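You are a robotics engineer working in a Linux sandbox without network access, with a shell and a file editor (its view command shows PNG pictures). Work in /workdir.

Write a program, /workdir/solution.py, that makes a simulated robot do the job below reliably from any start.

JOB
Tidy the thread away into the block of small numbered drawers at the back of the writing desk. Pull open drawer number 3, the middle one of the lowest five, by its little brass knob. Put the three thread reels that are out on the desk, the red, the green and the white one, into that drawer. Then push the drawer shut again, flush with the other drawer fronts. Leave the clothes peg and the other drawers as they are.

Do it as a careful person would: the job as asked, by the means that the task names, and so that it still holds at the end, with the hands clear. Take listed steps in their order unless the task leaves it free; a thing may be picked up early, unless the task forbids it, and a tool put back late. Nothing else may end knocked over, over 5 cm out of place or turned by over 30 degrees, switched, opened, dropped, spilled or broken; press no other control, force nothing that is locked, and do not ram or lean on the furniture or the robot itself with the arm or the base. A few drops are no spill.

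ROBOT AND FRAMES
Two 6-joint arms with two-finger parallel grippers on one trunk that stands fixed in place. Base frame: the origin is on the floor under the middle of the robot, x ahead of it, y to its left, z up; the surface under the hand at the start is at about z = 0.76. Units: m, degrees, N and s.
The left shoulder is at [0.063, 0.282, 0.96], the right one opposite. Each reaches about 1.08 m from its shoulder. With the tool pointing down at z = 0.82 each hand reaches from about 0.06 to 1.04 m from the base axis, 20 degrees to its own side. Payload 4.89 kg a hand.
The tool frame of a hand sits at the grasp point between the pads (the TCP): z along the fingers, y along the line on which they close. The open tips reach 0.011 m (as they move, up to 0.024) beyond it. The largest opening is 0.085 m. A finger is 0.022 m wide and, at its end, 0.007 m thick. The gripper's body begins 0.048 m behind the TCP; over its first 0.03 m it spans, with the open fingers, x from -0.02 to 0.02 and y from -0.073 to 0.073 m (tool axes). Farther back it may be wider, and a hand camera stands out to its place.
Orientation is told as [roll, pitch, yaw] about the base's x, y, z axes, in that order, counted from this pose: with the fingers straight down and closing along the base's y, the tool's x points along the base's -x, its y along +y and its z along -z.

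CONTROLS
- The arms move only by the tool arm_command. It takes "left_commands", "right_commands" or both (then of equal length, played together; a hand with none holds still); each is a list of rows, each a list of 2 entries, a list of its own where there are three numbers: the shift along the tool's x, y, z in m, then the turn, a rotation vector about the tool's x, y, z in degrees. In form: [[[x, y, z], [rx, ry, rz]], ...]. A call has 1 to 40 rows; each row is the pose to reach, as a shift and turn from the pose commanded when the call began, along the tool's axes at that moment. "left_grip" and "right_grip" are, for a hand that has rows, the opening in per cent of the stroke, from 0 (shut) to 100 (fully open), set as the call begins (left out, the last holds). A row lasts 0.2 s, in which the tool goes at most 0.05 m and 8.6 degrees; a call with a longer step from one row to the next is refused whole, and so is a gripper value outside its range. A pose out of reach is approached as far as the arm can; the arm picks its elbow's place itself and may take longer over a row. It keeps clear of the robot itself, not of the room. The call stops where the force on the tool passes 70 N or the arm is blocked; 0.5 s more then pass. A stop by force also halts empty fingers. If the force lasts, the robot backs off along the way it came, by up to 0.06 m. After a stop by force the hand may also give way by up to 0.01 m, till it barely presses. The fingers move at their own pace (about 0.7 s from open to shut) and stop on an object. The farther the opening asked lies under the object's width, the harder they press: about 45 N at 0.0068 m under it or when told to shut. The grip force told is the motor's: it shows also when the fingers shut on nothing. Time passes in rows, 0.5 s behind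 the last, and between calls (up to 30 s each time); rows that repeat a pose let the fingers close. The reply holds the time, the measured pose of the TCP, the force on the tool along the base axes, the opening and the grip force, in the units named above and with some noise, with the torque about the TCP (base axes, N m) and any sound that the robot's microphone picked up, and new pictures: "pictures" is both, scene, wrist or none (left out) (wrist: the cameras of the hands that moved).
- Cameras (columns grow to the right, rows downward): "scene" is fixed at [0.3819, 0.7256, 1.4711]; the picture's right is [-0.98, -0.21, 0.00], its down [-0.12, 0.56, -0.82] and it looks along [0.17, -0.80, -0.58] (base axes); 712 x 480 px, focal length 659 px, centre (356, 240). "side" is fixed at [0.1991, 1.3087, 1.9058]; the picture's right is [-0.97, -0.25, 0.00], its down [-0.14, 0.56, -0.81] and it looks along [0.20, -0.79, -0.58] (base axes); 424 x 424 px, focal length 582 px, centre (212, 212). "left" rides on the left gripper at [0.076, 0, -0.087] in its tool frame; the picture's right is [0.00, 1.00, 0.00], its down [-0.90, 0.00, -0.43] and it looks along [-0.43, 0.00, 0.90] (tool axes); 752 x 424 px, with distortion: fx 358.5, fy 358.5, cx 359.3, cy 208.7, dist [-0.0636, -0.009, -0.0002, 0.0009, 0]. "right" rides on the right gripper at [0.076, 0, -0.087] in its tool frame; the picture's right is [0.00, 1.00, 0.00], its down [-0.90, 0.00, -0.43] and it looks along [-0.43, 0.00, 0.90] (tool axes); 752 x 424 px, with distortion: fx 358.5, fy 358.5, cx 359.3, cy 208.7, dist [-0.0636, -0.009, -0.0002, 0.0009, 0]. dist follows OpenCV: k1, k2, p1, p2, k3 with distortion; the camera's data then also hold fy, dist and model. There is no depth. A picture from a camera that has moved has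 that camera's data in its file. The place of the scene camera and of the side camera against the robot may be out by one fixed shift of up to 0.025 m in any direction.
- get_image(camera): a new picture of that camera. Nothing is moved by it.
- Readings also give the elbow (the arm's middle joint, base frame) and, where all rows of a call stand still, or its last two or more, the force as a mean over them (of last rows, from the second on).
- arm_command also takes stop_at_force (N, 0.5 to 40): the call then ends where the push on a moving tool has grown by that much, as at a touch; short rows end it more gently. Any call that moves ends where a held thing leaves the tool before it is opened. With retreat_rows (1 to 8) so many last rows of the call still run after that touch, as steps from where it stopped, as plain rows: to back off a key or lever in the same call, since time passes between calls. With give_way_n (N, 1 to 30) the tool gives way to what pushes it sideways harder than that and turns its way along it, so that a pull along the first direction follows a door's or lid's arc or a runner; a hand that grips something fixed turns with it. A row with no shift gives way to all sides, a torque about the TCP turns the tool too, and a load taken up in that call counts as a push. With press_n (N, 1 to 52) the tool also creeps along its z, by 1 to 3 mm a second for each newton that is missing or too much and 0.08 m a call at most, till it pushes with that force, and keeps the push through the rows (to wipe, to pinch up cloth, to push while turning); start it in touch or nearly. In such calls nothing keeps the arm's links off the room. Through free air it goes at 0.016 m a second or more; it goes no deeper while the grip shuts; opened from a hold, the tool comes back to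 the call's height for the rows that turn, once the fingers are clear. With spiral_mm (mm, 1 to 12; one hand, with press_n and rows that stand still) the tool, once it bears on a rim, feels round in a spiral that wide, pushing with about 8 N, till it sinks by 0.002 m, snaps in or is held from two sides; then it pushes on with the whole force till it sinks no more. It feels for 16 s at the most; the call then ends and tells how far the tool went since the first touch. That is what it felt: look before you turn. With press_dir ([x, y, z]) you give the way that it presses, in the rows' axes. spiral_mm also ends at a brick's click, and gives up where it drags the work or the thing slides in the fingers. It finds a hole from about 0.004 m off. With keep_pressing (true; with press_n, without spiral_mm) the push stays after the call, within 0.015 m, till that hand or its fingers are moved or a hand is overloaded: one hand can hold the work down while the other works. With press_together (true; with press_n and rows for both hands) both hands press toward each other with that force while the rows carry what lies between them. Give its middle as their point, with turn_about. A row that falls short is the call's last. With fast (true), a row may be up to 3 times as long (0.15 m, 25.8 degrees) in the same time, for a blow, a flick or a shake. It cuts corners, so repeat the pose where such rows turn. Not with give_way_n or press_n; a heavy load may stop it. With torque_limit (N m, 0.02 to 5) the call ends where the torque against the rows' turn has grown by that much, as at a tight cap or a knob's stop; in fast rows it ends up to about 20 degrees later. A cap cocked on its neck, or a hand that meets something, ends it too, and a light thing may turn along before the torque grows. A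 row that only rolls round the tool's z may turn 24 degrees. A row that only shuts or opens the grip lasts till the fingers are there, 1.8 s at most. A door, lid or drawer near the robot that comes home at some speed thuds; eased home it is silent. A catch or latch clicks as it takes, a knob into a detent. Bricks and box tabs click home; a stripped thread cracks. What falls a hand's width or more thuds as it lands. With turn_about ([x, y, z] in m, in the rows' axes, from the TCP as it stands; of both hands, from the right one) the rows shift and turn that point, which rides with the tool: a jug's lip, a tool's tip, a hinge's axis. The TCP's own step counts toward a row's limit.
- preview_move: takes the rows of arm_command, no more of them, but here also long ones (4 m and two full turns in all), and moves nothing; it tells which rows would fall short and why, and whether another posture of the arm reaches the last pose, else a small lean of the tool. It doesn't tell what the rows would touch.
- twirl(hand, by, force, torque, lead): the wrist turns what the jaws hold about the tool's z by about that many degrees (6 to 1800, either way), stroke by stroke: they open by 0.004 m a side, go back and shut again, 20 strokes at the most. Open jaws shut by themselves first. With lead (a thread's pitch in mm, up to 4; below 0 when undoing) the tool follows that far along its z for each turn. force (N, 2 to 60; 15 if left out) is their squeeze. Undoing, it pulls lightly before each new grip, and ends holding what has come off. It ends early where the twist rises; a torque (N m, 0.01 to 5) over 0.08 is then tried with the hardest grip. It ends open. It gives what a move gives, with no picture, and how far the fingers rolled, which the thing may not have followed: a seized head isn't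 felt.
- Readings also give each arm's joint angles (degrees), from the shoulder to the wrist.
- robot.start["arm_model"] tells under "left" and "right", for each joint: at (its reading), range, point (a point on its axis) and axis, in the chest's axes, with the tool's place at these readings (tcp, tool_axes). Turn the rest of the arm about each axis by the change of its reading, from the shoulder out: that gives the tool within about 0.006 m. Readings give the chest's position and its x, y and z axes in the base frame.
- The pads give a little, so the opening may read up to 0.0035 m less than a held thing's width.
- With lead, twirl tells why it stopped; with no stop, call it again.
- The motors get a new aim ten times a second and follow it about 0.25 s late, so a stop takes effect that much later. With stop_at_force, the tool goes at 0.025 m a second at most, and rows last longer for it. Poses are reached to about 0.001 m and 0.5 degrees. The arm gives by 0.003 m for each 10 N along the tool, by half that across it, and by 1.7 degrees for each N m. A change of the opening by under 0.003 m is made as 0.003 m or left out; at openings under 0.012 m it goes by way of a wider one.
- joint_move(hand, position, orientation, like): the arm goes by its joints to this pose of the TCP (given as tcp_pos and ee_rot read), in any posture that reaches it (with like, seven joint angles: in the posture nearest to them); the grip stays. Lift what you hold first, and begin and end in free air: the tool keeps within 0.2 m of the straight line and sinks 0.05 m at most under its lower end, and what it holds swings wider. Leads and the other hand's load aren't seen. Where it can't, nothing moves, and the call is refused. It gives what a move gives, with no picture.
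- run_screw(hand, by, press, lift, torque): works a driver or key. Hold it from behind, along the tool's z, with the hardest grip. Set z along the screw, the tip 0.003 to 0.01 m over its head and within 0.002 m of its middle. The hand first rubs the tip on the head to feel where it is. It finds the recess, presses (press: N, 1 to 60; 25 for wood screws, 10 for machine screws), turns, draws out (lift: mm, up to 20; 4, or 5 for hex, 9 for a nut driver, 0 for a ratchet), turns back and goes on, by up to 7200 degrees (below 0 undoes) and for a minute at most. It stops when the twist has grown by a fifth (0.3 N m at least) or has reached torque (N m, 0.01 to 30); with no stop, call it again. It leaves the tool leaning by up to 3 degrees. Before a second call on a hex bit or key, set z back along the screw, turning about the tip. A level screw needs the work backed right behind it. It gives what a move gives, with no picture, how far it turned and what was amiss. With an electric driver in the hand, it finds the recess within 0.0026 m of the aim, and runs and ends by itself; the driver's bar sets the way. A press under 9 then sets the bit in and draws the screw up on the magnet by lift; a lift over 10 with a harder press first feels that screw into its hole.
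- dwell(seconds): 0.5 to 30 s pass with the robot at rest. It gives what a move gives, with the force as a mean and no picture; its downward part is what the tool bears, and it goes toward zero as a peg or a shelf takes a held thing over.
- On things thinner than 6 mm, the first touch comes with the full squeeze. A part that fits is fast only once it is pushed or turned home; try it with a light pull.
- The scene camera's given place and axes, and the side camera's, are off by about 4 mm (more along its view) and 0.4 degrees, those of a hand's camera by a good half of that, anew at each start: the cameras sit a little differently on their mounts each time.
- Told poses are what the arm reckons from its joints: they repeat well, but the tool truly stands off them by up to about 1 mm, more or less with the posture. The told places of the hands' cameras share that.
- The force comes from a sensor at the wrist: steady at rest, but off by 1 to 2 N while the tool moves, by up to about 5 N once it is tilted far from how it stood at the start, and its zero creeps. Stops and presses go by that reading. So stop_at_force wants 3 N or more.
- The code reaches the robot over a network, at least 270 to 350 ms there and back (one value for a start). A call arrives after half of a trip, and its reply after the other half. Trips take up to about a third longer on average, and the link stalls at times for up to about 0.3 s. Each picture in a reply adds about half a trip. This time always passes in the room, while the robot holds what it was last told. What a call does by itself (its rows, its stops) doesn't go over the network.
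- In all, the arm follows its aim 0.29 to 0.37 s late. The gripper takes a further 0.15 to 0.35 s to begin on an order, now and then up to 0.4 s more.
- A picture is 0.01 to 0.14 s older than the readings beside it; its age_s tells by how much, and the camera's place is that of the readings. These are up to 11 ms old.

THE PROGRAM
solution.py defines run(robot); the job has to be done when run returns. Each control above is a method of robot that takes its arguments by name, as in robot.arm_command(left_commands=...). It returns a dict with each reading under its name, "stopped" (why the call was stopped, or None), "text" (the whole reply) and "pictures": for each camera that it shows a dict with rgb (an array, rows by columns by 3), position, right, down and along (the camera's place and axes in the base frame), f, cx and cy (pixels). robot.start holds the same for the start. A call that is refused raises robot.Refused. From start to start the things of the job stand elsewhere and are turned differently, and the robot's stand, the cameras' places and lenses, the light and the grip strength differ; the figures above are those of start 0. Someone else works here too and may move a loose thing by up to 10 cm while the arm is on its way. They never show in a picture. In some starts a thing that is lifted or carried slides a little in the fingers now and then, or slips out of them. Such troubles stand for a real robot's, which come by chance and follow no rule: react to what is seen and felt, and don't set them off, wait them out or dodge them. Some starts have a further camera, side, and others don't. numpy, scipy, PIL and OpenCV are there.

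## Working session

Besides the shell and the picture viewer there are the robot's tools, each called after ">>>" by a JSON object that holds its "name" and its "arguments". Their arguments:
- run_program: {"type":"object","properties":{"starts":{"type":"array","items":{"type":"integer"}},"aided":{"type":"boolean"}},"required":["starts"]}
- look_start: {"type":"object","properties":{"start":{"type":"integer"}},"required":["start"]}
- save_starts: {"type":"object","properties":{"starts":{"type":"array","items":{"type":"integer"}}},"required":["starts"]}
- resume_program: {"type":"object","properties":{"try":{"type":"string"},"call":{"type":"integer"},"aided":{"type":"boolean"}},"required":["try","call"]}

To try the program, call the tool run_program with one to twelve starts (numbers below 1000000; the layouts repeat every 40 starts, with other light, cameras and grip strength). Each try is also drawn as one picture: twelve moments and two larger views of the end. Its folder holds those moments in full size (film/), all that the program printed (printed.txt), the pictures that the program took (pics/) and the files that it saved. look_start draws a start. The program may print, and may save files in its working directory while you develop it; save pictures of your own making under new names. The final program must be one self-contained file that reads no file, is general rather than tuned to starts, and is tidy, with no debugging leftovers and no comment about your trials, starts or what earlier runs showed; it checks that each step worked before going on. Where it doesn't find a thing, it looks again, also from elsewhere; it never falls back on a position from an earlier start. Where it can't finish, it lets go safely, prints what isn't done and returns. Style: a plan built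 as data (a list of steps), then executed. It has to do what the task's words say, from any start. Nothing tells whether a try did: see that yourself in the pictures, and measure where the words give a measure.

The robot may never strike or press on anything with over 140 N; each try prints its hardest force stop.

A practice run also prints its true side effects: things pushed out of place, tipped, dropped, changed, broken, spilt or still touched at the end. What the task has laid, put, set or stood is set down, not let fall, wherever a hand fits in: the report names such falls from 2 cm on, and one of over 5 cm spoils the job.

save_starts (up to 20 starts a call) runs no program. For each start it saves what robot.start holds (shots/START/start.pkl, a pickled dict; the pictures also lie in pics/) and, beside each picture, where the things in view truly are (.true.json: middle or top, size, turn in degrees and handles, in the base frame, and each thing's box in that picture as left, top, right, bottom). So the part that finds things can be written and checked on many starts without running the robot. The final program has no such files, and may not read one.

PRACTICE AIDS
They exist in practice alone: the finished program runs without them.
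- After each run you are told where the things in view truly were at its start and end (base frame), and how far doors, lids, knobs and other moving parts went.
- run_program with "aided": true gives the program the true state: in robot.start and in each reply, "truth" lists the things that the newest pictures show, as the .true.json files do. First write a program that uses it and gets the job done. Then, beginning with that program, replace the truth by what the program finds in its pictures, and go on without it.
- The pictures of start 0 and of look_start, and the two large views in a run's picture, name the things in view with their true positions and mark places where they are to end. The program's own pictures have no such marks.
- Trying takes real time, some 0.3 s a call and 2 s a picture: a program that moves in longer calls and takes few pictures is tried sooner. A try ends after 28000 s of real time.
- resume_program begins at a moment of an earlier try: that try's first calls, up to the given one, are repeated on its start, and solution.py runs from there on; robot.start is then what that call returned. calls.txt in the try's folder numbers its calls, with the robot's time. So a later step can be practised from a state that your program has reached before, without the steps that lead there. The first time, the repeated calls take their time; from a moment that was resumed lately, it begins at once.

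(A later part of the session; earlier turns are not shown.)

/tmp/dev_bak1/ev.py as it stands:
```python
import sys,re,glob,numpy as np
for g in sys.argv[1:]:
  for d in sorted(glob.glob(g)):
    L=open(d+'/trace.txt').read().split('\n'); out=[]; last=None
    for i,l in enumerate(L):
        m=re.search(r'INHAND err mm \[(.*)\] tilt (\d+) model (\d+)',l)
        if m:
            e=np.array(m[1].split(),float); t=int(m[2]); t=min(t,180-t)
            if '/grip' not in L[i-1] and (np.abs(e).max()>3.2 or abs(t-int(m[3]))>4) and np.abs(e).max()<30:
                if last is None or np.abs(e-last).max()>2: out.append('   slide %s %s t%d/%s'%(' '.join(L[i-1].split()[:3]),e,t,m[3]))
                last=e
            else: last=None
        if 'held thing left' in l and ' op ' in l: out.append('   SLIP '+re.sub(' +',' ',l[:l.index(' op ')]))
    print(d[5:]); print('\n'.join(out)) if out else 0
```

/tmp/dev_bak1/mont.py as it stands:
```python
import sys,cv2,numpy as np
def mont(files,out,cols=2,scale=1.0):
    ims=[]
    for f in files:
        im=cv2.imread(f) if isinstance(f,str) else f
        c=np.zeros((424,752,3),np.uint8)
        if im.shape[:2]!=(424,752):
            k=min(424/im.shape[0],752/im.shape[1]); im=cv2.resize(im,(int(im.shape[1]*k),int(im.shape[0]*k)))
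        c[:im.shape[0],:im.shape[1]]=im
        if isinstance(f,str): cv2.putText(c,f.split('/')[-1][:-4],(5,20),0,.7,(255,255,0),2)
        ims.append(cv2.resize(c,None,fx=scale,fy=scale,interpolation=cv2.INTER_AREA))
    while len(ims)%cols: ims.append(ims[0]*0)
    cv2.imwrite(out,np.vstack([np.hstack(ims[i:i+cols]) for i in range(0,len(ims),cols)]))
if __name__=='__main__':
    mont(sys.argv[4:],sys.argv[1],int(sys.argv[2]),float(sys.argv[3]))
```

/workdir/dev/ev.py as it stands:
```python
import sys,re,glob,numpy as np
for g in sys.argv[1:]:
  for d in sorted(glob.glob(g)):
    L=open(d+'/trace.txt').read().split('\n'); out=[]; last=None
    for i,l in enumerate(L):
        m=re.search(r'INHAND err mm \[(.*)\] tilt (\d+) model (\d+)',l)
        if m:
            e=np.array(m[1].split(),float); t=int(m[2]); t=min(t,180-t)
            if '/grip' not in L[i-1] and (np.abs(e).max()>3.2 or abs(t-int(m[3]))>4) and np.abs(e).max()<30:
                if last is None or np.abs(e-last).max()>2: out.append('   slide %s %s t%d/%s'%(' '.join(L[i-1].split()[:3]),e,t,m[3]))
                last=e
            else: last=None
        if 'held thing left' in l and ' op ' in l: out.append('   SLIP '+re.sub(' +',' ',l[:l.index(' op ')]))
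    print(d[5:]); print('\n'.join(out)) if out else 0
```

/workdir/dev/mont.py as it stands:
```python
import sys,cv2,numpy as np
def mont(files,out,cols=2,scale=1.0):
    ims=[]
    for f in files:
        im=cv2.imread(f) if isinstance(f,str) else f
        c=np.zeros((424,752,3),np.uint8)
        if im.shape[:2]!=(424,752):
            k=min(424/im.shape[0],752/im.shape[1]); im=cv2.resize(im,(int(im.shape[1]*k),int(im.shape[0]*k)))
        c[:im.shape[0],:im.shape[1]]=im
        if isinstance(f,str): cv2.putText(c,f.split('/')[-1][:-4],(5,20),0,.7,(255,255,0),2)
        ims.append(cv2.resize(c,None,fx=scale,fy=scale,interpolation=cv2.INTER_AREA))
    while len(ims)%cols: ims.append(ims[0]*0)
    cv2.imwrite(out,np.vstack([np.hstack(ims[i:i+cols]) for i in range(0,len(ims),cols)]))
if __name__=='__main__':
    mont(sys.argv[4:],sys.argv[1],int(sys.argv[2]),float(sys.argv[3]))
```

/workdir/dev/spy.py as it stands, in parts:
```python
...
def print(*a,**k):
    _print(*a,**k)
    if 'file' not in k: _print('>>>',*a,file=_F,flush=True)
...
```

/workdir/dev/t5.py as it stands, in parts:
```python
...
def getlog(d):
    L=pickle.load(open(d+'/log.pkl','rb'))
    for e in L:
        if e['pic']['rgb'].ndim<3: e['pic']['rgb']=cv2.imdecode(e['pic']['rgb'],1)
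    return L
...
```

```bash
cd /workdir; sed -n 20,226p runs/010_start16/trace.txt | sed 's/  */ /g' | cut -c1-210
```

```text
 INHAND err mm [-0.6 0.3 0.1] tilt 0 model 0
 43.3 l open_drawer/shift/put_on_desk/set_down/go 8 [-0.1299 -0.1801 0.8604] [0.1, 0.0, -0.1] op 0.0308 F [0.7, -0.4, -0.1] 
 INHAND err mm [0. 0.5 0.2] tilt 0 model 0
 46.1 l open_drawer/shift/put_on_desk/set_down 9 [-0.13 -0.1802 0.8199] [0.1, 0.0, 0.3] op 0.0308 F [0.1, -0.7, 0.0] 
 INHAND err mm [-0.1 0.6 -0.3] tilt 1 model 0
 50.2 l open_drawer/shift/put_on_desk/set_down 24 [-0.1297 -0.1804 0.8052] [0.1, 0.0, 0.4] op 0.0308 F [0.2, -0.3, 0.0] STOP stopped in row 16 (left hand): the force on the tool changed by as much as was asked;
 INHAND err mm [-0.8 0.8 0. ] tilt 0 model 0
 52.8 l open_drawer/shift/put_on_desk/set_down/grip 6 [-0.1297 -0.1804 0.8052] [0.1, 0.0, 0.4] op 0.0376 F [0.2, -0.4, -0.1] 
 INHAND err mm [0.2 0.8 0. ] tilt 0 model 0
 55.6 l open_drawer/shift/put_on_desk/set_down 9 [-0.1297 -0.1803 0.83 ] [0.1, 0.0, 0.4] op 0.0376 F [0.8, -0.2, -0.8] 
 57.2 l open_drawer/shift/put_on_desk/set_down 3 [-0.1301 -0.1798 0.8601] [-0.2, 0.4, -0.1] op 0.0376 F [0.3, -0.4, -0.4] 
 60.1 l open_drawer/look_at_front/go 9 [-0.1988 0.0009 0.9897] [-0.2, -7.9, -0.2] op 0.0852 F [0.1, -0.5, 1.0] 
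LOOK #5 (['U[-129. -180.] err[ 0.5 -0.8] t0'], 'known', 3, 'clutter', 229) cpu 1.6
LOOK_AT_FRONT #5 0.00016583519887780618 cpu 1.6
 65.0 l open_drawer/slide_drawer/go 8 [-0.0571 0.0001 0.8584] [0.1, -40.0, -0.3] op 0.0452 F [-1.8, -0.5, 4.7] 
 68.2 l open_drawer/slide_drawer 11 [-0.0247 0.0002 0.82 ] [0.1, -39.9, -0.3] op 0.0452 F [-2.2, -0.8, 3.7] 
 70.9 l open_drawer/slide_drawer/grip 6 [-0.0245 0.0008 0.8198] [0.2, -39.9, -0.3] op 0.0236 F [-2.0, 2.9, 3.4] 
 75.7 l open_drawer/slide_drawer 19 [-0.1488 0.0006 0.8198] [0.2, -40.1, -0.2] op 0.0236 F [1.7, 3.6, 4.2] 
 79.2 l open_drawer/slide_drawer 22 [-0.1572 0.0007 0.8196] [0.3, -40.2, -0.3] op 0.0236 F [-0.9, 1.0, 3.5] STOP stopped in row 13 (left hand): the force on the tool changed by as much as was asked; the command
 81.7 l open_drawer/slide_drawer/grip 6 [-0.1575 -0.0007 0.8195] [-0.1, -39.8, 0.0] op 0.0452 F [-1.8, -0.6, 3.2] 
 83.7 l open_drawer/slide_drawer 5 [-0.19 -0.0013 0.8582] [-0.1, -39.8, 0.0] op 0.0452 F [-1.6, -0.4, 3.2] 
 86.3 l open_drawer/look_at_front/go 8 [-0.1997 0.0001 0.99 ] [0.0, -8.0, 0.1] op 0.0852 F [-0.1, -0.6, 0.8] 
LOOK #6 (['U[-129. -181.] err[ 0.5 -1. ] t0'], 'known', 3, 'clutter', 311) cpu 1.5
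LOOK_AT_FRONT #6 0.13291361932323711 cpu 1.5
 90.5 l open_drawer/look_inside/go 6 [-0.0932 0.0007 0.9991] [-0.4, 0.2, 0.2] op 0.0852 F [0.4, -0.7, -0.1] 
LOOK_INSIDE #7 (['U[-31. -28.] err[-1.7 -1.4] t0', 'U[-31. 28.] err[-0.7 -0.9] t0'], 'stowed', 0) cpu 0.1
>>> Done: clear the way and pull drawer 3 open.
CHOOSE_BERTH #7 [ 0.025 0.044 0. 20. ] cpu 0.0
 94.9 l stow_reels/stow/take/inspect/go 14 [-0.3253 -0.2968 0.8614] [-0.2, 0.2, 0.2] op 0.058 F [0.3, -0.6, 0.3] 
LOOK #8 (['U[-325. -296.] err[-0.5 -1.5] t0'], 'known', 3, 'clutter', 299) cpu 1.1
 98.2 l stow_reels/stow/take/go 4 [-0.3252 -0.2967 0.8614] [-0.2, 0.2, 0.2] op 0.058 F [0.6, -0.6, 0.2] 
 101.8 l stow_reels/stow/take 13 [-0.3247 -0.2958 0.8059] [-0.2, 0.2, 0.2] op 0.058 F [0.4, -0.7, 0.0] 
 104.8 l stow_reels/stow/take/grip 6 [-0.3252 -0.2963 0.8052] [-0.1, 0.0, 0.2] op 0.0308 F [0.6, -1.1, -0.3] 
 106.8 l stow_reels/stow/take 5 [-0.3253 -0.2965 0.8606] [-0.1, 0.0, 0.2] op 0.0299 F [0.4, -1.2, -0.1] 
 INHAND err mm [-0.4 0.1 15.4] tilt 7 model 0
 111.6 l stow_reels/stow/go 19 [-0.0874 -0.0004 0.9315] [-0.1, -0.2, -0.3] op 0.0296 F [0.0, -0.4, -0.3] 
 INHAND err mm [17.5 -0.2 5.3] tilt 62 model 0
 113.8 l stow_reels/stow/set_down/go 6 [-0.0874 -0.0028 0.9176] [20.1, 0.2, -0.2] op 0.0292 F [-0.5, -0.9, 3.4] 
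 INHAND err mm [19.3 -0.2 -0.1] tilt 87 model 20
 115.2 l stow_reels/stow/set_down 16 [-0.0874 -0.0025 0.9157] [20.0, 0.1, -0.2] op 0.0292 F [-0.5, -1.2, 0.4] STOP stopped in row 3 (left hand): the force on the tool changed by as much as was asked; the comman
 INHAND err mm [19.4 -0.1 -1.1] tilt 95 model 20
>>> Trying again: the reel did not come to rest where it should.
 117.0 l recover 4 [-0.0873 -0.0024 0.916 ] [20.0, 0.1, -0.2] op 0.0292 F [-0.1, -1.1, 0.3] 
 INHAND err mm [19.5 -0.3 -0.8] tilt 95 model 20
 121.3 l recover/put_on_desk/set_down/go 16 [-0.1306 0.1793 0.8605] [1.5, 0.0, 0.4] op 0.0292 F [-0.2, -0.7, -0.2] 
 INHAND err mm [19.2 -0.4 -0.7] tilt 95 model 2
 123.9 l recover/put_on_desk/set_down 8 [-0.1305 0.1794 0.8205] [1.2, -0.1, 0.0] op 0.0292 F [0.3, 0.1, -0.1] 
 INHAND err mm [19.3 -0.5 -0.7] tilt 95 model 1
 128.8 l recover/put_on_desk/set_down 24 [-0.1303 0.1794 0.8009] [1.2, -0.1, 0.0] op 0.0292 F [0.3, -0.3, 0.5] STOP stopped in row 20 (left hand): the force on the tool changed by as much as was asked; the comm
 INHAND err mm [19.5 -0.5 -0.3] tilt 94 model 1
 131.4 l recover/put_on_desk/set_down/grip 6 [-0.1303 0.1794 0.8009] [1.2, -0.1, 0.0] op 0.036 F [-0.1, -0.5, 0.3] 
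 INHAND err mm [17.5 2.5 1.7] tilt 90 model 1
 134.2 l recover/put_on_desk/set_down 9 [-0.1308 0.1793 0.8254] [1.2, -0.1, 0.0] op 0.036 F [0.2, -0.1, -0.2] 
 135.8 l recover/put_on_desk/set_down 3 [-0.1306 0.1794 0.8604] [1.2, -0.1, 0.0] op 0.036 F [-0.4, -0.6, -0.4] 
 138.6 l stow_reels/open_drawer/look_at_front/go 9 [-0.199 0.0003 0.9904] [0.0, -7.8, 0.2] op 0.0848 F [-0.3, 0.5, 0.2] 
LOOK #9 (['L[-148. 181.] err[ 0.2 -1. ] t90', 'U[-129. -180.] err[ 0.9 -0.4] t0'], 'known', 3, 'clutter', 388) cpu 1.4
LOOK_AT_FRONT #9 0.13237937720223206 cpu 1.5
 142.8 l stow_reels/open_drawer/look_inside/go 6 [-0.0922 -0.0006 1.0001] [-0.1, 0.2, 0.2] op 0.0848 F [0.0, -0.5, -0.5] 
LOOK_INSIDE #10 (['U[-31. -27.] err[-1.2 -0.9] t0', 'U[-31. 28.] err[-0.7 -0.4] t0'], 'stowed', 0) cpu 0.1
CHOOSE_BERTH #10 [ 0.025 -0.044 0. -20. ] cpu 0.0
 146.8 l stow_reels/stow/take/inspect/go 12 [-0.2903 -0.2405 0.8603] [-0.2, 0.3, 0.2] op 0.058 F [0.2, -0.1, 0.0] 
LOOK #11 (['L[-284. -207.] err[-1.1 -2.1] t91'], 'known', 2, 'clutter', 394) cpu 1.0
 150.2 l stow_reels/stow/take/inspect/go 4 [-0.2901 -0.2403 0.8811] [0.2, -0.1, 0.2] op 0.058 F [-0.2, -0.1, -0.3] 
LOOK #12 (['L[-284. -207.] err[-1.5 -2.1] t91', 'U[-131. -181.] err[-0.7 -1.4] t0'], 'known', 3, 'clutter', 386) cpu 1.3
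>>> Trying again: the reel is no longer where it was.
 153.8 l recover 4 [-0.2901 -0.2403 0.8811] [0.2, -0.1, 0.2] op 0.058 F [-0.1, -0.3, -0.4] 
 157.2 l recover 12 [-0.29 -0.2404 0.9817] [0.1, -0.1, 0.2] op 0.058 F [0.2, -1.1, -0.8] 
 160.2 l stow_reels/open_drawer/look_at_front/go 10 [-0.1995 -0. 0.9894] [0.2, -7.9, -0.1] op 0.0848 F [-0.5, -0.9, 0.3] 
LOOK #13 (['L[-148. 181.] err[-0.2 -1.4] t90', 'U[-129. -181.] err[ 0.5 -1. ] t0', 'L[-284. -205.] err[-0.7 -0.5] t91'], 'known', 3, 'clutter', 450) cpu 1.4
LOOK_AT_FRONT #13 0.13282035888975394 cpu 1.5
 164.4 l stow_reels/open_drawer/look_inside/go 6 [-0.0926 -0.0001 0.9995] [-0.2, -0.1, -0.1] op 0.0848 F [0.4, -0.8, 0.0] 
LOOK_INSIDE #14 (['U[-31. -28.] err[-1.7 -1.4] t0', 'U[-31. 28.] err[-0.7 -0.9] t0'], 'stowed', 0) cpu 0.1
CHOOSE_BERTH #14 [ 0.025 -0.044 0. -20. ] cpu 0.0
 167.9 l stow_reels/stow/take/inspect/go 9 [-0.1298 -0.1808 0.8602] [-0.1, 0.1, -0.1] op 0.058 F [0.2, -0.6, 0.0] 
LOOK #15 (['U[-130. -181.] err[ 0.3 -1.4] t0'], 'known', 3, 'clutter', 522) cpu 1.4
 171.6 l stow_reels/stow/take/go 4 [-0.1294 -0.1818 0.8599] [-0.1, 0.1, -0.1] op 0.058 F [0.0, -0.3, 0.3] 
 175.0 l stow_reels/stow/take 12 [-0.1297 -0.1812 0.8051] [-0.1, 0.1, -0.1] op 0.058 F [0.2, -0.6, 0.1] 
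 177.8 l stow_reels/stow/take/grip 6 [-0.1296 -0.1812 0.8053] [-0.1, 0.1, -0.1] op 0.0308 F [-0.2, -0.8, 0.4] 
 179.7 l stow_reels/stow/take 5 [-0.1296 -0.1811 0.8604] [-0.1, 0.1, 0.0] op 0.0308 F [0.3, -0.7, -0.2] 
 INHAND err mm [-0.7 0.5 0.2] tilt 0 model 0
 183.4 l stow_reels/stow/go 13 [-0.0875 -0.0002 0.9316] [-0.1, 0.0, 0.0] op 0.0308 F [0.5, -0.8, -0.2] 
 INHAND err mm [-0.7 0.6 0.4] tilt 0 model 0
 185.6 l stow_reels/stow/set_down/go 6 [-0.0879 0.0023 0.9156] [-19.6, 0.0, -0.1] op 0.0308 F [1.0, -0.3, 0.1] 
 INHAND err mm [-1.1 0.1 -0.2] tilt 20 model 20
 189.8 l stow_reels/stow/set_down 16 [-0.0883 -0.0237 0.8457] [-20.0, -0.3, -0.1] op 0.0308 F [1.5, 0.5, 0.1] 
 INHAND err mm [-1.4 0.7 0.8] tilt 20 model 20
 193.8 l stow_reels/stow/set_down 24 [-0.0878 -0.0289 0.8309] [-20.0, -0.3, -0.1] op 0.0308 F [0.5, 0.1, 0.4] STOP stopped in row 16 (left hand): the force on the tool changed by as much as was asked; the comma
 INHAND err mm [-0.9 0.6 -0. ] tilt 20 model 20
 196.4 l stow_reels/stow/set_down/grip 6 [-0.0879 -0.0289 0.8309] [-20.0, -0.3, -0.1] op 0.0376 F [0.5, 0.6, -0.4] 
 INHAND err mm [-2. -1.9 1.9] tilt 15 model 20
 199.2 l stow_reels/stow/set_down 9 [-0.0873 -0.0197 0.8543] [-20.0, -0.3, -0.1] op 0.0376 F [1.0, 0.5, 0.2] 
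 201.2 l stow_reels/stow/set_down 5 [-0.088 0.0022 0.9151] [-20.0, 0.1, 0.3] op 0.0376 F [1.1, 0.5, -0.4] 
 203.4 l stow_reels/stow/look_inside/go 6 [-0.0926 0. 1.0004] [-0.1, 0.1, 0.1] op 0.0852 F [-0.3, -0.4, -0.6] 
LOOK_INSIDE #16 (['U[-31. -27.] err[-1.7 -0.9] t0', 'U[-86. -46.] err[-0.1 0.1] t0', 'U[-32. 28.] err[-1.2 -0.4] t0'], 'stowed', 1) cpu 0.1
CHOOSE_BERTH #16 [ 0.042 0.008 14. 0. ] cpu 4.0
 211.3 l stow_reels/shift/take/inspect/go 11 [-0.2835 -0.2072 0.8763] [-0.1, 0.2, 0.1] op 0.058 F [0.1, -0.6, 0.3] 
LOOK #17 (['L[-284. -206.] err[-1.5 -1.5] t91'], 'known', 2, 'clutter', 479) cpu 1.0
 216.8 l stow_reels/shift/take/go 15 [-0.2945 -0.2553 0.8264] [0.2, -45.2, 78.3] op 0.058 F [-1.7, -2.5, 2.4] 
 220.4 l stow_reels/shift/take 13 [-0.2868 -0.2174 0.7876] [0.2, -45.2, 78.3] op 0.058 F [-1.9, -2.5, 2.2] 
 223.2 l stow_reels/shift/take/grip 6 [-0.2869 -0.2174 0.7877] [0.2, -45.2, 78.3] op 0.0308 F [-1.5, -1.9, 2.8] 
 225.2 l stow_reels/shift/take 5 [-0.2942 -0.2557 0.8261] [0.1, -45.1, 78.8] op 0.0304 F [-2.1, -1.9, 1.9] 
 INHAND err mm [-2.2 1.1 -1.1] tilt 85 model 90
 229.8 l stow_reels/shift/put_on_desk/set_down/go 18 [-0.2135 -0.2596 0.8474] [0.2, 44.9, 60.1] op 0.0304 F [3.3, 1.3, -0.7] 
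 INHAND err mm [-2. 0.7 -0.7] tilt 176 model 0
 232.4 l stow_reels/shift/put_on_desk/set_down 8 [-0.2142 -0.2602 0.8078] [0.2, 44.9, 60.2] op 0.0304 F [3.1, 0.4, 0.0] 
 INHAND err mm [-18.5 0.4 3.2] tilt 180 model 0
 233.9 l stow_reels/shift/put_on_desk/set_down 24 [-0.2141 -0.2602 0.8078] [0.2, 44.9, 60.1] op 0.0304 F [3.4, 0.2, 0.0] STOP stopped in row 3 (left hand): the force on the tool changed by as much as was asked;
 INHAND err mm [-18.5 0.5 3.3] tilt 180 model 0
 236.6 l stow_reels/shift/put_on_desk/set_down/grip 6 [-0.2141 -0.2602 0.8078] [0.2, 44.9, 60.1] op 0.0372 F [3.3, 0.3, -0.4] 
 INHAND err mm [-19.1 1. 2.7] tilt 179 model 0
 239.3 l stow_reels/shift/put_on_desk/set_down 9 [-0.214 -0.2601 0.8331] [0.2, 44.9, 60.2] op 0.0372 F [3.2, 0.3, -0.6] 
 240.7 l stow_reels/shift/put_on_desk/set_down 2 [-0.2141 -0.2601 0.8478] [-0.4, 45.1, 59.7] op 0.0372 F [2.9, 0.6, -1.5] 
CHOOSE_BERTH #17 [ 0.042 0.008 14. 0. ] cpu 3.8
 248.3 l stow_reels/stow/take/inspect/go 14 [-0.2361 -0.2699 0.8584] [-0.1, -14.1, 0.3] op 0.058 F [-1.1, -0.4, 0.8] 
LOOK #18 (['U[-216. -261.] err[-1.5 -1.5] t179'], 'known', 2, 'clutter', 576) cpu 1.5
 252.2 l stow_reels/stow/take/go 4 [-0.2338 -0.2612 0.8583] [-0.1, -14.1, 0.3] op 0.058 F [-1.0, -0.5, 1.1] 
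 255.8 l stow_reels/stow/take 13 [-0.2196 -0.2608 0.8047] [-0.1, -14.1, 0.3] op 0.058 F [-1.1, -0.3, 1.4] 
 258.6 l stow_reels/stow/take/grip 6 [-0.2196 -0.2608 0.8048] [-0.2, -14.2, 0.1] op 0.0308 F [-1.5, 0.1, 1.6] 
 260.6 l stow_reels/stow/take 5 [-0.2326 -0.2607 0.858 ] [0.2, -13.9, 0.0] op 0.0308 F [-1.5, -0.9, 0.9] 
 INHAND err mm [-1.5 0.1 0.6] tilt 180 model 0
 265.0 l stow_reels/stow/go 17 [-0.0735 0.0001 0.9303] [0.2, -14.0, 0.0] op 0.0304 F [-1.0, -0.9, 0.9] 
 INHAND err mm [-2.3 0.2 1.1] tilt 179 model 0
 266.9 l stow_reels/stow/set_down/go 4 [-0.0739 0.0074 0.9175] [0.2, -14.0, 0.0] op 0.0304 F [-0.9, -0.6, 1.0] 
 INHAND err mm [-1.7 -0.1 1.1] tilt 179 model 0
 270.9 l stow_reels/stow/set_down 15 [-0.0739 0.0075 0.8427] [0.2, -14.0, 0.0] op 0.0304 F [-0.7, -0.9, 1.0] 
 INHAND err mm [-1.6 0.8 1.3] tilt 179 model 0
 274.8 l stow_reels/stow/set_down 24 [-0.0738 0.0079 0.8285] [0.2, -14.1, 0.0] op 0.0304 F [-1.0, -1.1, 1.4] STOP stopped in row 16 (left hand): the force on the tool changed by as much as was asked; the comman
 INHAND err mm [-1.5 0.4 1.1] tilt 179 model 0
 277.2 l stow_reels/stow/set_down/grip 6 [-0.0738 0.0078 0.8285] [-0.3, -14.0, 0.1] op 0.0372 F [-1.1, -0.8, 0.7] 
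 INHAND err mm [-1.6 0.7 1.1] tilt 179 model 0
 280.0 l stow_reels/stow/set_down 9 [-0.0739 0.0078 0.8534] [-0.3, -14.0, 0.1] op 0.0376 F [-1.1, -1.1, 0.2] 
 282.0 l stow_reels/stow/set_down 5 [-0.074 0.008 0.9179] [-0.3, -14.0, 0.1] op 0.0376 F [-1.0, -0.8, 0.9] 
 284.2 l stow_reels/stow/look_inside/go 6 [-0.0927 0.0009 1.0004] [-0.3, 0.0, 0.1] op 0.0852 F [-0.2, -1.0, -0.5] 
LOOK_INSIDE #19 (['U[-31. -28.] err[-1.2 -1.4] t0', 'U[-69. 8.] err[-0.7 -0.9] t179', 'U[-86. -47.] err[-0.1 -0.4] t0', 'U[-32. 28.] err[-1.2 -0.4] t0'], 'stowed', 2) cpu 0.1
CHOOSE_BERTH #19 [ 0.044 0.008 14. 0. ] cpu 3.6
 291.3 l stow_reels/shift/take/inspect/go 9 [-0.1477 0.1812 0.8761] [-0.1, 0.2, 0.1] op 0.058 F [0.2, -0.7, -0.1] 
LOOK #20 (['L[-148. 182.] err[-0.2 -0.8] t90'], 'known', 1, 'clutter', 566) cpu 0.3
 295.1 l stow_reels/shift/take/go 10 [-0.1979 0.1835 0.8265] [-0.2, -44.9, -1.7] op 0.058 F [-2.4, -0.8, 4.3] 
 298.5 l stow_reels/shift/take 12 [-0.1591 0.1825 0.7874] [-0.2, -44.9, -1.7] op 0.058 F [-2.1, -0.6, 4.2] 
 301.3 l stow_reels/shift/take/grip 6 [-0.1592 0.1823 0.7873] [-0.2, -44.9, -1.5] op 0.0308 F [-2.4, -0.4, 4.2] 
 303.3 l stow_reels/shift/take 5 [-0.1981 0.183 0.826 ] [-0.2, -44.9, -1.5] op 0.0308 F [-2.0, -0.4, 3.9] 
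 INHAND err mm [-0.2 -0.1 1. ] tilt 90 model 90
 307.9 l stow_reels/shift/put_on_desk/set_down/go 18 [-0.1846 0.1898 0.8479] [0.3, 44.8, 60.5] op 0.0308 F [3.4, 0.5, -0.3] 
 INHAND err mm [-0.4 0.7 0.2] tilt 179 model 0
 310.7 l stow_reels/shift/put_on_desk/set_down 9 [-0.1846 0.1898 0.8073] [0.2, 44.8, 60.5] op 0.0308 F [3.8, 0.7, -0.5] 
 INHAND err mm [-0.7 0.7 0.5] tilt 179 model 0
 314.6 l stow_reels/shift/put_on_desk/set_down 24 [-0.184 0.1903 0.7934] [-0.3, 45.0, 59.7] op 0.0308 F [4.0, 1.0, 0.0] STOP stopped in row 15 (left hand): the force on the tool changed by as much as was asked;
 INHAND err mm [-0.7 0.1 0.7] tilt 180 model 0
 317.1 l stow_reels/shift/put_on_desk/set_down/grip 6 [-0.1841 0.1904 0.7934] [-0.2, 45.0, 59.7] op 0.0376 F [3.4, 0.9, -0.2] 
 INHAND err mm [-0.3 0.8 1.1] tilt 179 model 0
 320.0 l stow_reels/shift/put_on_desk/set_down 9 [-0.1839 0.1898 0.8184] [-0.3, 45.0, 59.7] op 0.0376 F [3.3, 1.1, -1.0] 
 321.5 l stow_reels/shift/put_on_desk/set_down 3 [-0.1851 0.1892 0.8471] [-0.1, 45.3, 59.9] op 0.0376 F [4.0, 0.7, -0.7] 
CHOOSE_BERTH #20 [ 0.044 0.008 14. 0. ] cpu 3.7
 329.1 l stow_reels/stow/take/inspect/go 14 [-0.2067 0.1793 0.8587] [0.0, -13.9, 0.5] op 0.0585 F [-0.9, 0.0, 1.1] 
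LOOK #21 (['U[-191. 180.] err[-0.6 -0.8] t179'], 'known', 1, 'clutter', 572) cpu 0.6
 332.0 l stow_reels/stow/take/go 4 [-0.2083 0.1798 0.8574] [0.0, -13.9, 0.0] op 0.0585 F [-1.2, -1.0, 1.3] 
 335.4 l stow_reels/stow/take 12 [-0.1941 0.179 0.8048] [0.0, -13.9, 0.0] op 0.0585 F [-1.0, -0.9, 1.9] 
 338.2 l stow_reels/stow/take/grip 6 [-0.1941 0.179 0.8048] [0.0, -13.9, 0.0] op 0.0308 F [-0.7, -0.7, 1.6] 
 340.2 l stow_reels/stow/take 5 [-0.2079 0.1801 0.8578] [0.0, -13.8, 0.0] op 0.0308 F [-0.7, -0.3, 1.0] 
 INHAND err mm [-1. 0.4 0.2] tilt 179 model 0
 344.1 l stow_reels/stow/go 14 [-0.0718 0.0003 0.9308] [0.0, -13.8, 0.0] op 0.0308 F [-1.3, -0.3, 1.0] 
 INHAND err mm [-0.9 0.1 0.2] tilt 179 model 0
 345.9 l stow_reels/stow/set_down/go 4 [-0.0723 0.008 0.9178] [0.2, -14.2, -0.1] op 0.0308 F [-0.5, -0.4, 0.9] 
 INHAND err mm [-0.2 0.3 0.1] tilt 178 model 0
 349.3 l stow_reels/stow/set_down 16 [-0.0716 0.0077 0.8696] [0.2, -14.2, -0.1] op 0.0308 F [0.0, -1.1, 2.1] STOP stopped in row 13 (left hand): the force on the tool changed by as much as was asked; the comman
 INHAND err mm [-0.6 0.6 -0. ] tilt 179 model 0
>>> Trying again: the reel did not come to rest where it should.
 351.1 l recover 4 [-0.0717 0.0077 0.8696] [0.2, -14.2, -0.1] op 0.0308 F [-0.6, -1.0, 1.3] 
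 INHAND err mm [-0.7 -0.4 -0. ] tilt 179 model 0
 354.4 l recover 12 [-0.0965 0.0071 0.9666] [0.2, -14.2, -0.1] op 0.0308 F [-0.2, -0.3, 0.7] 
 INHAND err mm [-0.5 0.2 -0.1] tilt 179 model 0
 358.1 l recover/put_on_desk/set_down/go 13 [-0.164 0.18 0.8593] [-0.3, -14.0, 0.0] op 0.0308 F [-1.2, -0.3, 1.4] 
 INHAND err mm [-1.1 -0.5 -0.2] tilt 177 model 0
 360.7 l recover/put_on_desk/set_down 8 [-0.1641 0.18 0.82 ] [-0.3, -14.0, 0.0] op 0.0308 F [-0.6, -0.6, 1.1] 
 INHAND err mm [-0.1 -0.5 0.2] tilt 177 model 0
 364.6 l recover/put_on_desk/set_down 24 [-0.1637 0.18 0.8051] [-0.3, -14.0, 0.0] op 0.0308 F [-1.5, -0.3, 0.9] STOP stopped in row 15 (left hand): the force on the tool changed by as much as was asked; the com
 INHAND err mm [-0.6 0.5 0.5] tilt 177 model 0
 367.2 l recover/put_on_desk/set_down/grip 6 [-0.1637 0.18 0.8051] [-0.3, -14.0, 0.0] op 0.0376 F [-1.3, -0.3, 1.4] 
 INHAND err mm [-1.6 0.5 0.7] tilt 179 model 0
 370.0 l recover/put_on_desk/set_down 9 [-0.1638 0.1805 0.8302] [-0.3, -14.0, 0.0] op 0.0376 F [-0.9, -0.4, 0.9] 
 371.7 l recover/put_on_desk/set_down 3 [-0.1637 0.1791 0.8597] [0.0, -14.4, 0.4] op 0.0376 F [-1.1, -0.3, 0.9] 
 374.5 l stow_reels/open_drawer/look_at_front/go 9 [-0.2002 -0.0007 0.9888] [0.4, -8.1, 0.2] op 0.0848 F [-0.9, -0.6, 0.1] 
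LOOK #22 (['U[-160. 179.] err[-1.2 -1.8] t179'], 'known', 1, 'clutter', 591) cpu 1.0
LOOK_AT_FRONT #22 0.13264981788297045 cpu 1.1
 378.3 l stow_reels/open_drawer/look_inside/go 6 [-0.0926 0. 0.9997] [0.1, 0.0, 0.2] op 0.0848 F [0.3, -0.6, 0.0] 
LOOK_INSIDE #23 (['U[-31. -28.] err[-1.2 -1.4] t0', 'U[-69. 7.] err[-0.7 -1.4] t179', 'U[-86. -47.] err[-0.1 -0.4] t0', 'U[-32. 28.] err[-1.2 -0.9] t0'], 'stowed', 2) cpu 0.1
CHOOSE_BERTH #23 [ 0.044 0.008 14. 0. ] cpu 3.6
 385.6 l stow_reels/stow/take/inspect/go 10 [-0.1766 0.1776 0.8581] [0.1, -13.9, 0.0] op 0.058 F [-0.6, -0.4, 1.3] 
LOOK #24 (['U[-160. 179.] err[-0.8 -1.4] t179'], 'known', 1, 'clutter', 597) cpu 0.4
 388.4 l stow_reels/stow/take/go 4 [-0.1764 0.179 0.8581] [0.1, -13.9, 0.0] op 0.058 F [0.0, -0.7, 1.6] 
 392.0 l stow_reels/stow/take 13 [-0.1625 0.1786 0.8051] [0.1, -13.9, 0.0] op 0.0576 F [-0.9, -0.6, 1.1] 
 394.8 l stow_reels/stow/take/grip 6 [-0.1625 0.1786 0.8052] [0.1, -13.9, 0.0] op 0.0308 F [-0.5, -0.8, 1.3] 
 396.8 l stow_reels/stow/take 5 [-0.176 0.1785 0.8583] [0.1, -14.1, -0.1] op 0.0308 F [-0.6, -0.6, 0.5] 
 INHAND err mm [ 0.2 -0.1 0.5] tilt 178 model 0
 400.7 l stow_reels/stow/go 14 [-0.0719 0.0004 0.9307] [0.0, -14.0, -0.1] op 0.0308 F [-0.5, -0.5, 0.5] 
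 INHAND err mm [-0.7 0. 1.1] tilt 178 model 0
 402.5 l stow_reels/stow/set_down/go 4 [-0.0714 0.0087 0.9183] [0.0, -14.0, 0.0] op 0.0308 F [-0.7, -0.5, 0.9] 
 INHAND err mm [-0.3 -0.3 0.6] tilt 178 model 0
 405.9 l stow_reels/stow/set_down 16 [-0.0709 0.0081 0.8711] [0.0, -14.3, 0.0] op 0.0308 F [-0.8, 0.0, 1.3] STOP stopped in row 13 (left hand): the force on the tool changed by as much as was asked; the command
 INHAND err mm [-0.4 0.3 1.5] tilt 178 model 0
>>> Trying again: the reel did not come to rest where it should.
 407.7 l recover 4 [-0.0709 0.0081 0.8711] [0.0, -14.3, 0.0] op 0.0308 F [-0.5, -0.1, 1.0] 
 INHAND err mm [-0.4 0.3 1.5] tilt 178 model 0
 410.9 l recover 11 [-0.0962 0.0081 0.9678] [0.0, -14.3, 0.0] op 0.0308 F [-0.3, -0.3, 0.7] 
 INHAND err mm [0.2 0.3 1. ] tilt 174 model 0
 414.1 l recover/put_on_desk/set_down/go 12 [-0.1347 0.1796 0.8598] [0.1, -14.2, 0.0] op 0.0 F [-0.6, -0.5, 1.7] STOP stopped in row 12 (left hand): the held thing left the tool; the commanded pose is now the m
 INHAND err mm [-69. -67.4 72. ] tilt 9 model 0
```

```bash
cd /workdir; python3 dev/ev.py 'runs/00[6789]*' 'runs/010*' | cut -c1-170; cat dev/t13.py; cat dev/t5.py
```

```text
006_start0
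006_start24
   slide 76.5 l stow_reels/stow/set_down/go [-1.3 -0.1  9.2] t9/2
   slide 81.3 l stow_reels/stow/set_down [-4.3 -0.2  8.1] t21/2
   slide 252.2 l stow_reels/stow/set_down/go [ 3.   1.1 -0.7] t53/2
   slide 306.5 l stow_reels/stow/set_down [-3.3 -0.1  2. ] t90/90
006_start5
007_start0
007_start1
   SLIP  174.7 l stow_reels/stow/set_down/go 20 [-0.1417 -0.1781 0.9101] [-0.2, -14.1, 0.0]
007_start24
007_start5
008_start1
   SLIP  95.5 l stow_reels/stow/set_down/go 14 [-0.2858 -0.0322 0.9546] [2.1, 0.0, 0.1]
008_start10
   SLIP  134.2 l stow_reels/stow/take 5 [-0.1656 -0.3951 0.8553] [0.1, 0.2, 0.0]
   SLIP  170.3 l stow_reels/stow/set_down/go 16 [-0.1154 -0.1383 0.9556] [-9.7, 0.0, -0.1]
   slide 250.1 l stow_reels/shift/put_on_desk/set_down [-1.   1.   3.4] t0/0
008_start2
008_start3
008_start6
   SLIP  71.3 l stow_reels/stow/set_down/go 15 [-0.1507 -0.0354 0.9545] [14.3, 0.2, 0.1]
008_start7
008_start8
008_start9
009_start1
   SLIP  40.8 l open_drawer/shift/put_on_desk/set_down 9 [-0.2698 0.0901 0.835 ] [0.1, 0.3, 0.0]
   SLIP  165.0 l stow_reels/stow/set_down/go 22 [-0.1413 -0.1511 0.8626] [-1.0, 0.1, -0.1]
009_start10
   SLIP  169.0 l stow_reels/stow/set_down/go 19 [-0.1045 -0.0906 1.0498] [-9.7, 0.0, -0.2]
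009_start6
009_start7
010_start11
   SLIP  147.9 l stow_reels/stow/go 16 [-0.1057 -0.0445 0.931 ] [-0.1, 0.0, -0.4]
010_start12
   SLIP  177.4 l stow_reels/stow/go 14 [-0.1331 -0.0782 0.9307] [0.0, 0.0, 0.0]
010_start13
   SLIP  76.5 l stow_reels/stow/go 19 [-0.1664 -0.0868 0.9313] [0.0, 0.0, 0.0]
   SLIP  102.2 l stow_reels/stow/go 14 [-0.1628 -0.0602 0.9312] [0.1, 0.3, -0.1]
   SLIP  129.1 l stow_reels/shift/put_on_desk/set_down/go 23 [-0.2376 -0.1101 0.8408] [-21.6, 15.7, 49.8]
   SLIP  235.7 l stow_reels/shift/put_on_desk/set_down/go 30 [-0.2386 0.0311 0.8581] [-0.3, -14.4, -11.1]
   SLIP  345.6 l stow_reels/stow/go 13 [-0.1101 -0.1393 0.8712] [-0.2, -14.3, -0.2]
010_start14
010_start15
010_start16
   slide 106.8 l stow_reels/stow/take [-0.4  0.1 15.4] t7/0
   slide 111.6 l stow_reels/stow/go [17.5 -0.2  5.3] t62/0
   slide 113.8 l stow_reels/stow/set_down/go [19.3 -0.2 -0.1] t87/20
   slide 225.2 l stow_reels/shift/take [-2.2  1.1 -1.1] t85/90
   slide 232.4 l stow_reels/shift/put_on_desk/set_down [-18.5   0.4   3.2] t0/0
   slide 410.9 l recover [0.2 0.3 1. ] t6/0
   SLIP  414.1 l recover/put_on_desk/set_down/go 12 [-0.1347 0.1796 0.8598] [0.1, -14.2, 0.0]
010_start28
010_start31
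   SLIP  256.8 l stow_reels/stow/go 15 [-0.1635 0.1018 0.9015] [0.1, -14.0, -0.1]
import sys,pickle,time; sys.path.insert(0,'dev')
from sol import *
from multiprocessing import Pool
np.set_printoptions(precision=3,suppress=True,linewidth=200)
class R: start=pickle.load(open('shots/0/start.pkl','rb'))
def setpose(arm,p,op):
    d=arm.room.desk
    arm.reply=dict(arm.reply); arm.reply[arm.hand+'_tcp_pos']=p.position+[d[0],d[1],0]; arm.reply[arm.hand+'_opening']=op
    arm.reply[arm.hand+'_ee_rot']=Rotation.from_matrix(p.axes@hand_axes(0).T).as_euler('xyz',degrees=True)
def one(k):
    g=np.random.default_rng(k); j=Job(R); r=j.room
    r.desk=np.array([g.choice([.688,.738,.788,.838,.888]),g.choice([.02,.07,.12,.17,.22]),0]); r.pulled=TRAVEL
    place=[*CORNER_BERTHS,(.05,0,14,0)][k%3]
    while 1:
        reel=Reel(np.array([g.uniform(-.33,-.05),g.uniform(-.48,.2),.781]),EZ); r.reels=[reel]
        p=j.plan_grasp(j.left,reel,Style(place[2:3]))
        if p and not in_drawers_way(reel.centre,-.04): break
    gr=p[0]; r.reels=[]; load=Reel(gr.axes.T@(reel.centre-gr.position),gr.axes.T@EZ)
    setpose(j.left,gr.backed(HOVER),.031); _,pose,up=j.berth(*place,load); t=time.process_time()
    goal=Pose(np.array([pose.position[0], 0.0, RIM_Z + 0.072]), hand_axes(place[2]))
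    try:
        w=j.left.route(goal,.031,load); setpose(j.left,goal,.031); w2=j.left.route(pose.moved(.09*up),.031,load); assert len(w2)<=2
        setpose(j.left,pose.moved(.09*up),.038); j.left.route(INSIDE_VIEW,FULL_OPENING)
    except Trouble: return k%3,reel.centre,9,0,0,0
    return k%3,reel.centre,max(p.position[2] for p in w),len(w),time.process_time()-t,j.left.clearance([goal],.031,load)
if __name__=='__main__':
    O=Pool(2).map(one,range(300))
    for b in range(3): print(b,np.unique(np.round([o[2] for o in O if o[0]==b],2),return_counts=True),max(o[4] for o in O),np.median([o[5] for o in O if o[0]==b]))
    print([(o[0],o[1][:2]) for o in O if o[2]>1][:12])
import sys,pickle,glob; sys.path.insert(0,'dev')
from sol import *
from mont import mont
def getlog(d):
    L=pickle.load(open(d+'/log.pkl','rb'))
    for e in L:
        if e['pic']['rgb'].ndim<3: e['pic']['rgb']=cv2.imdecode(e['pic']['rgb'],1)
    return L
if __name__=='__main__':
    ims=[]
    for d in sorted(glob.glob('runs/006*')):
        L=getlog(d); I=[i for i,e in enumerate(L) if 'look_inside' in e['tag']]
        print(d,I)
        for i in I[:3]: ims.append(L[i]['pic']['rgb'][...,::-1].copy())
    mont(ims,'dev/a.png',3,0.7)
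```

```bash
cd /workdir; cat > dev/t14.py <<'E'
from t5 import *
ims=[]
for d in sorted(glob.glob('runs/00[678]*')):
    L=getlog(d)
    for i,e in enumerate(L):
        if e.get('load') is not None or e['tag'].endswith('set_down'):
            im=e['pic']['rgb'][120:424,210:510,::-1].copy(); cv2.putText(im,d[5:]+' #%d'%i,(5,15),0,.5,(255,255,0),1); ims.append(im)
print(len(ims))
mont(ims[::2][:30],'dev/a.png',6,0.85)
E
python3 dev/t14.py
```

```text
151
```

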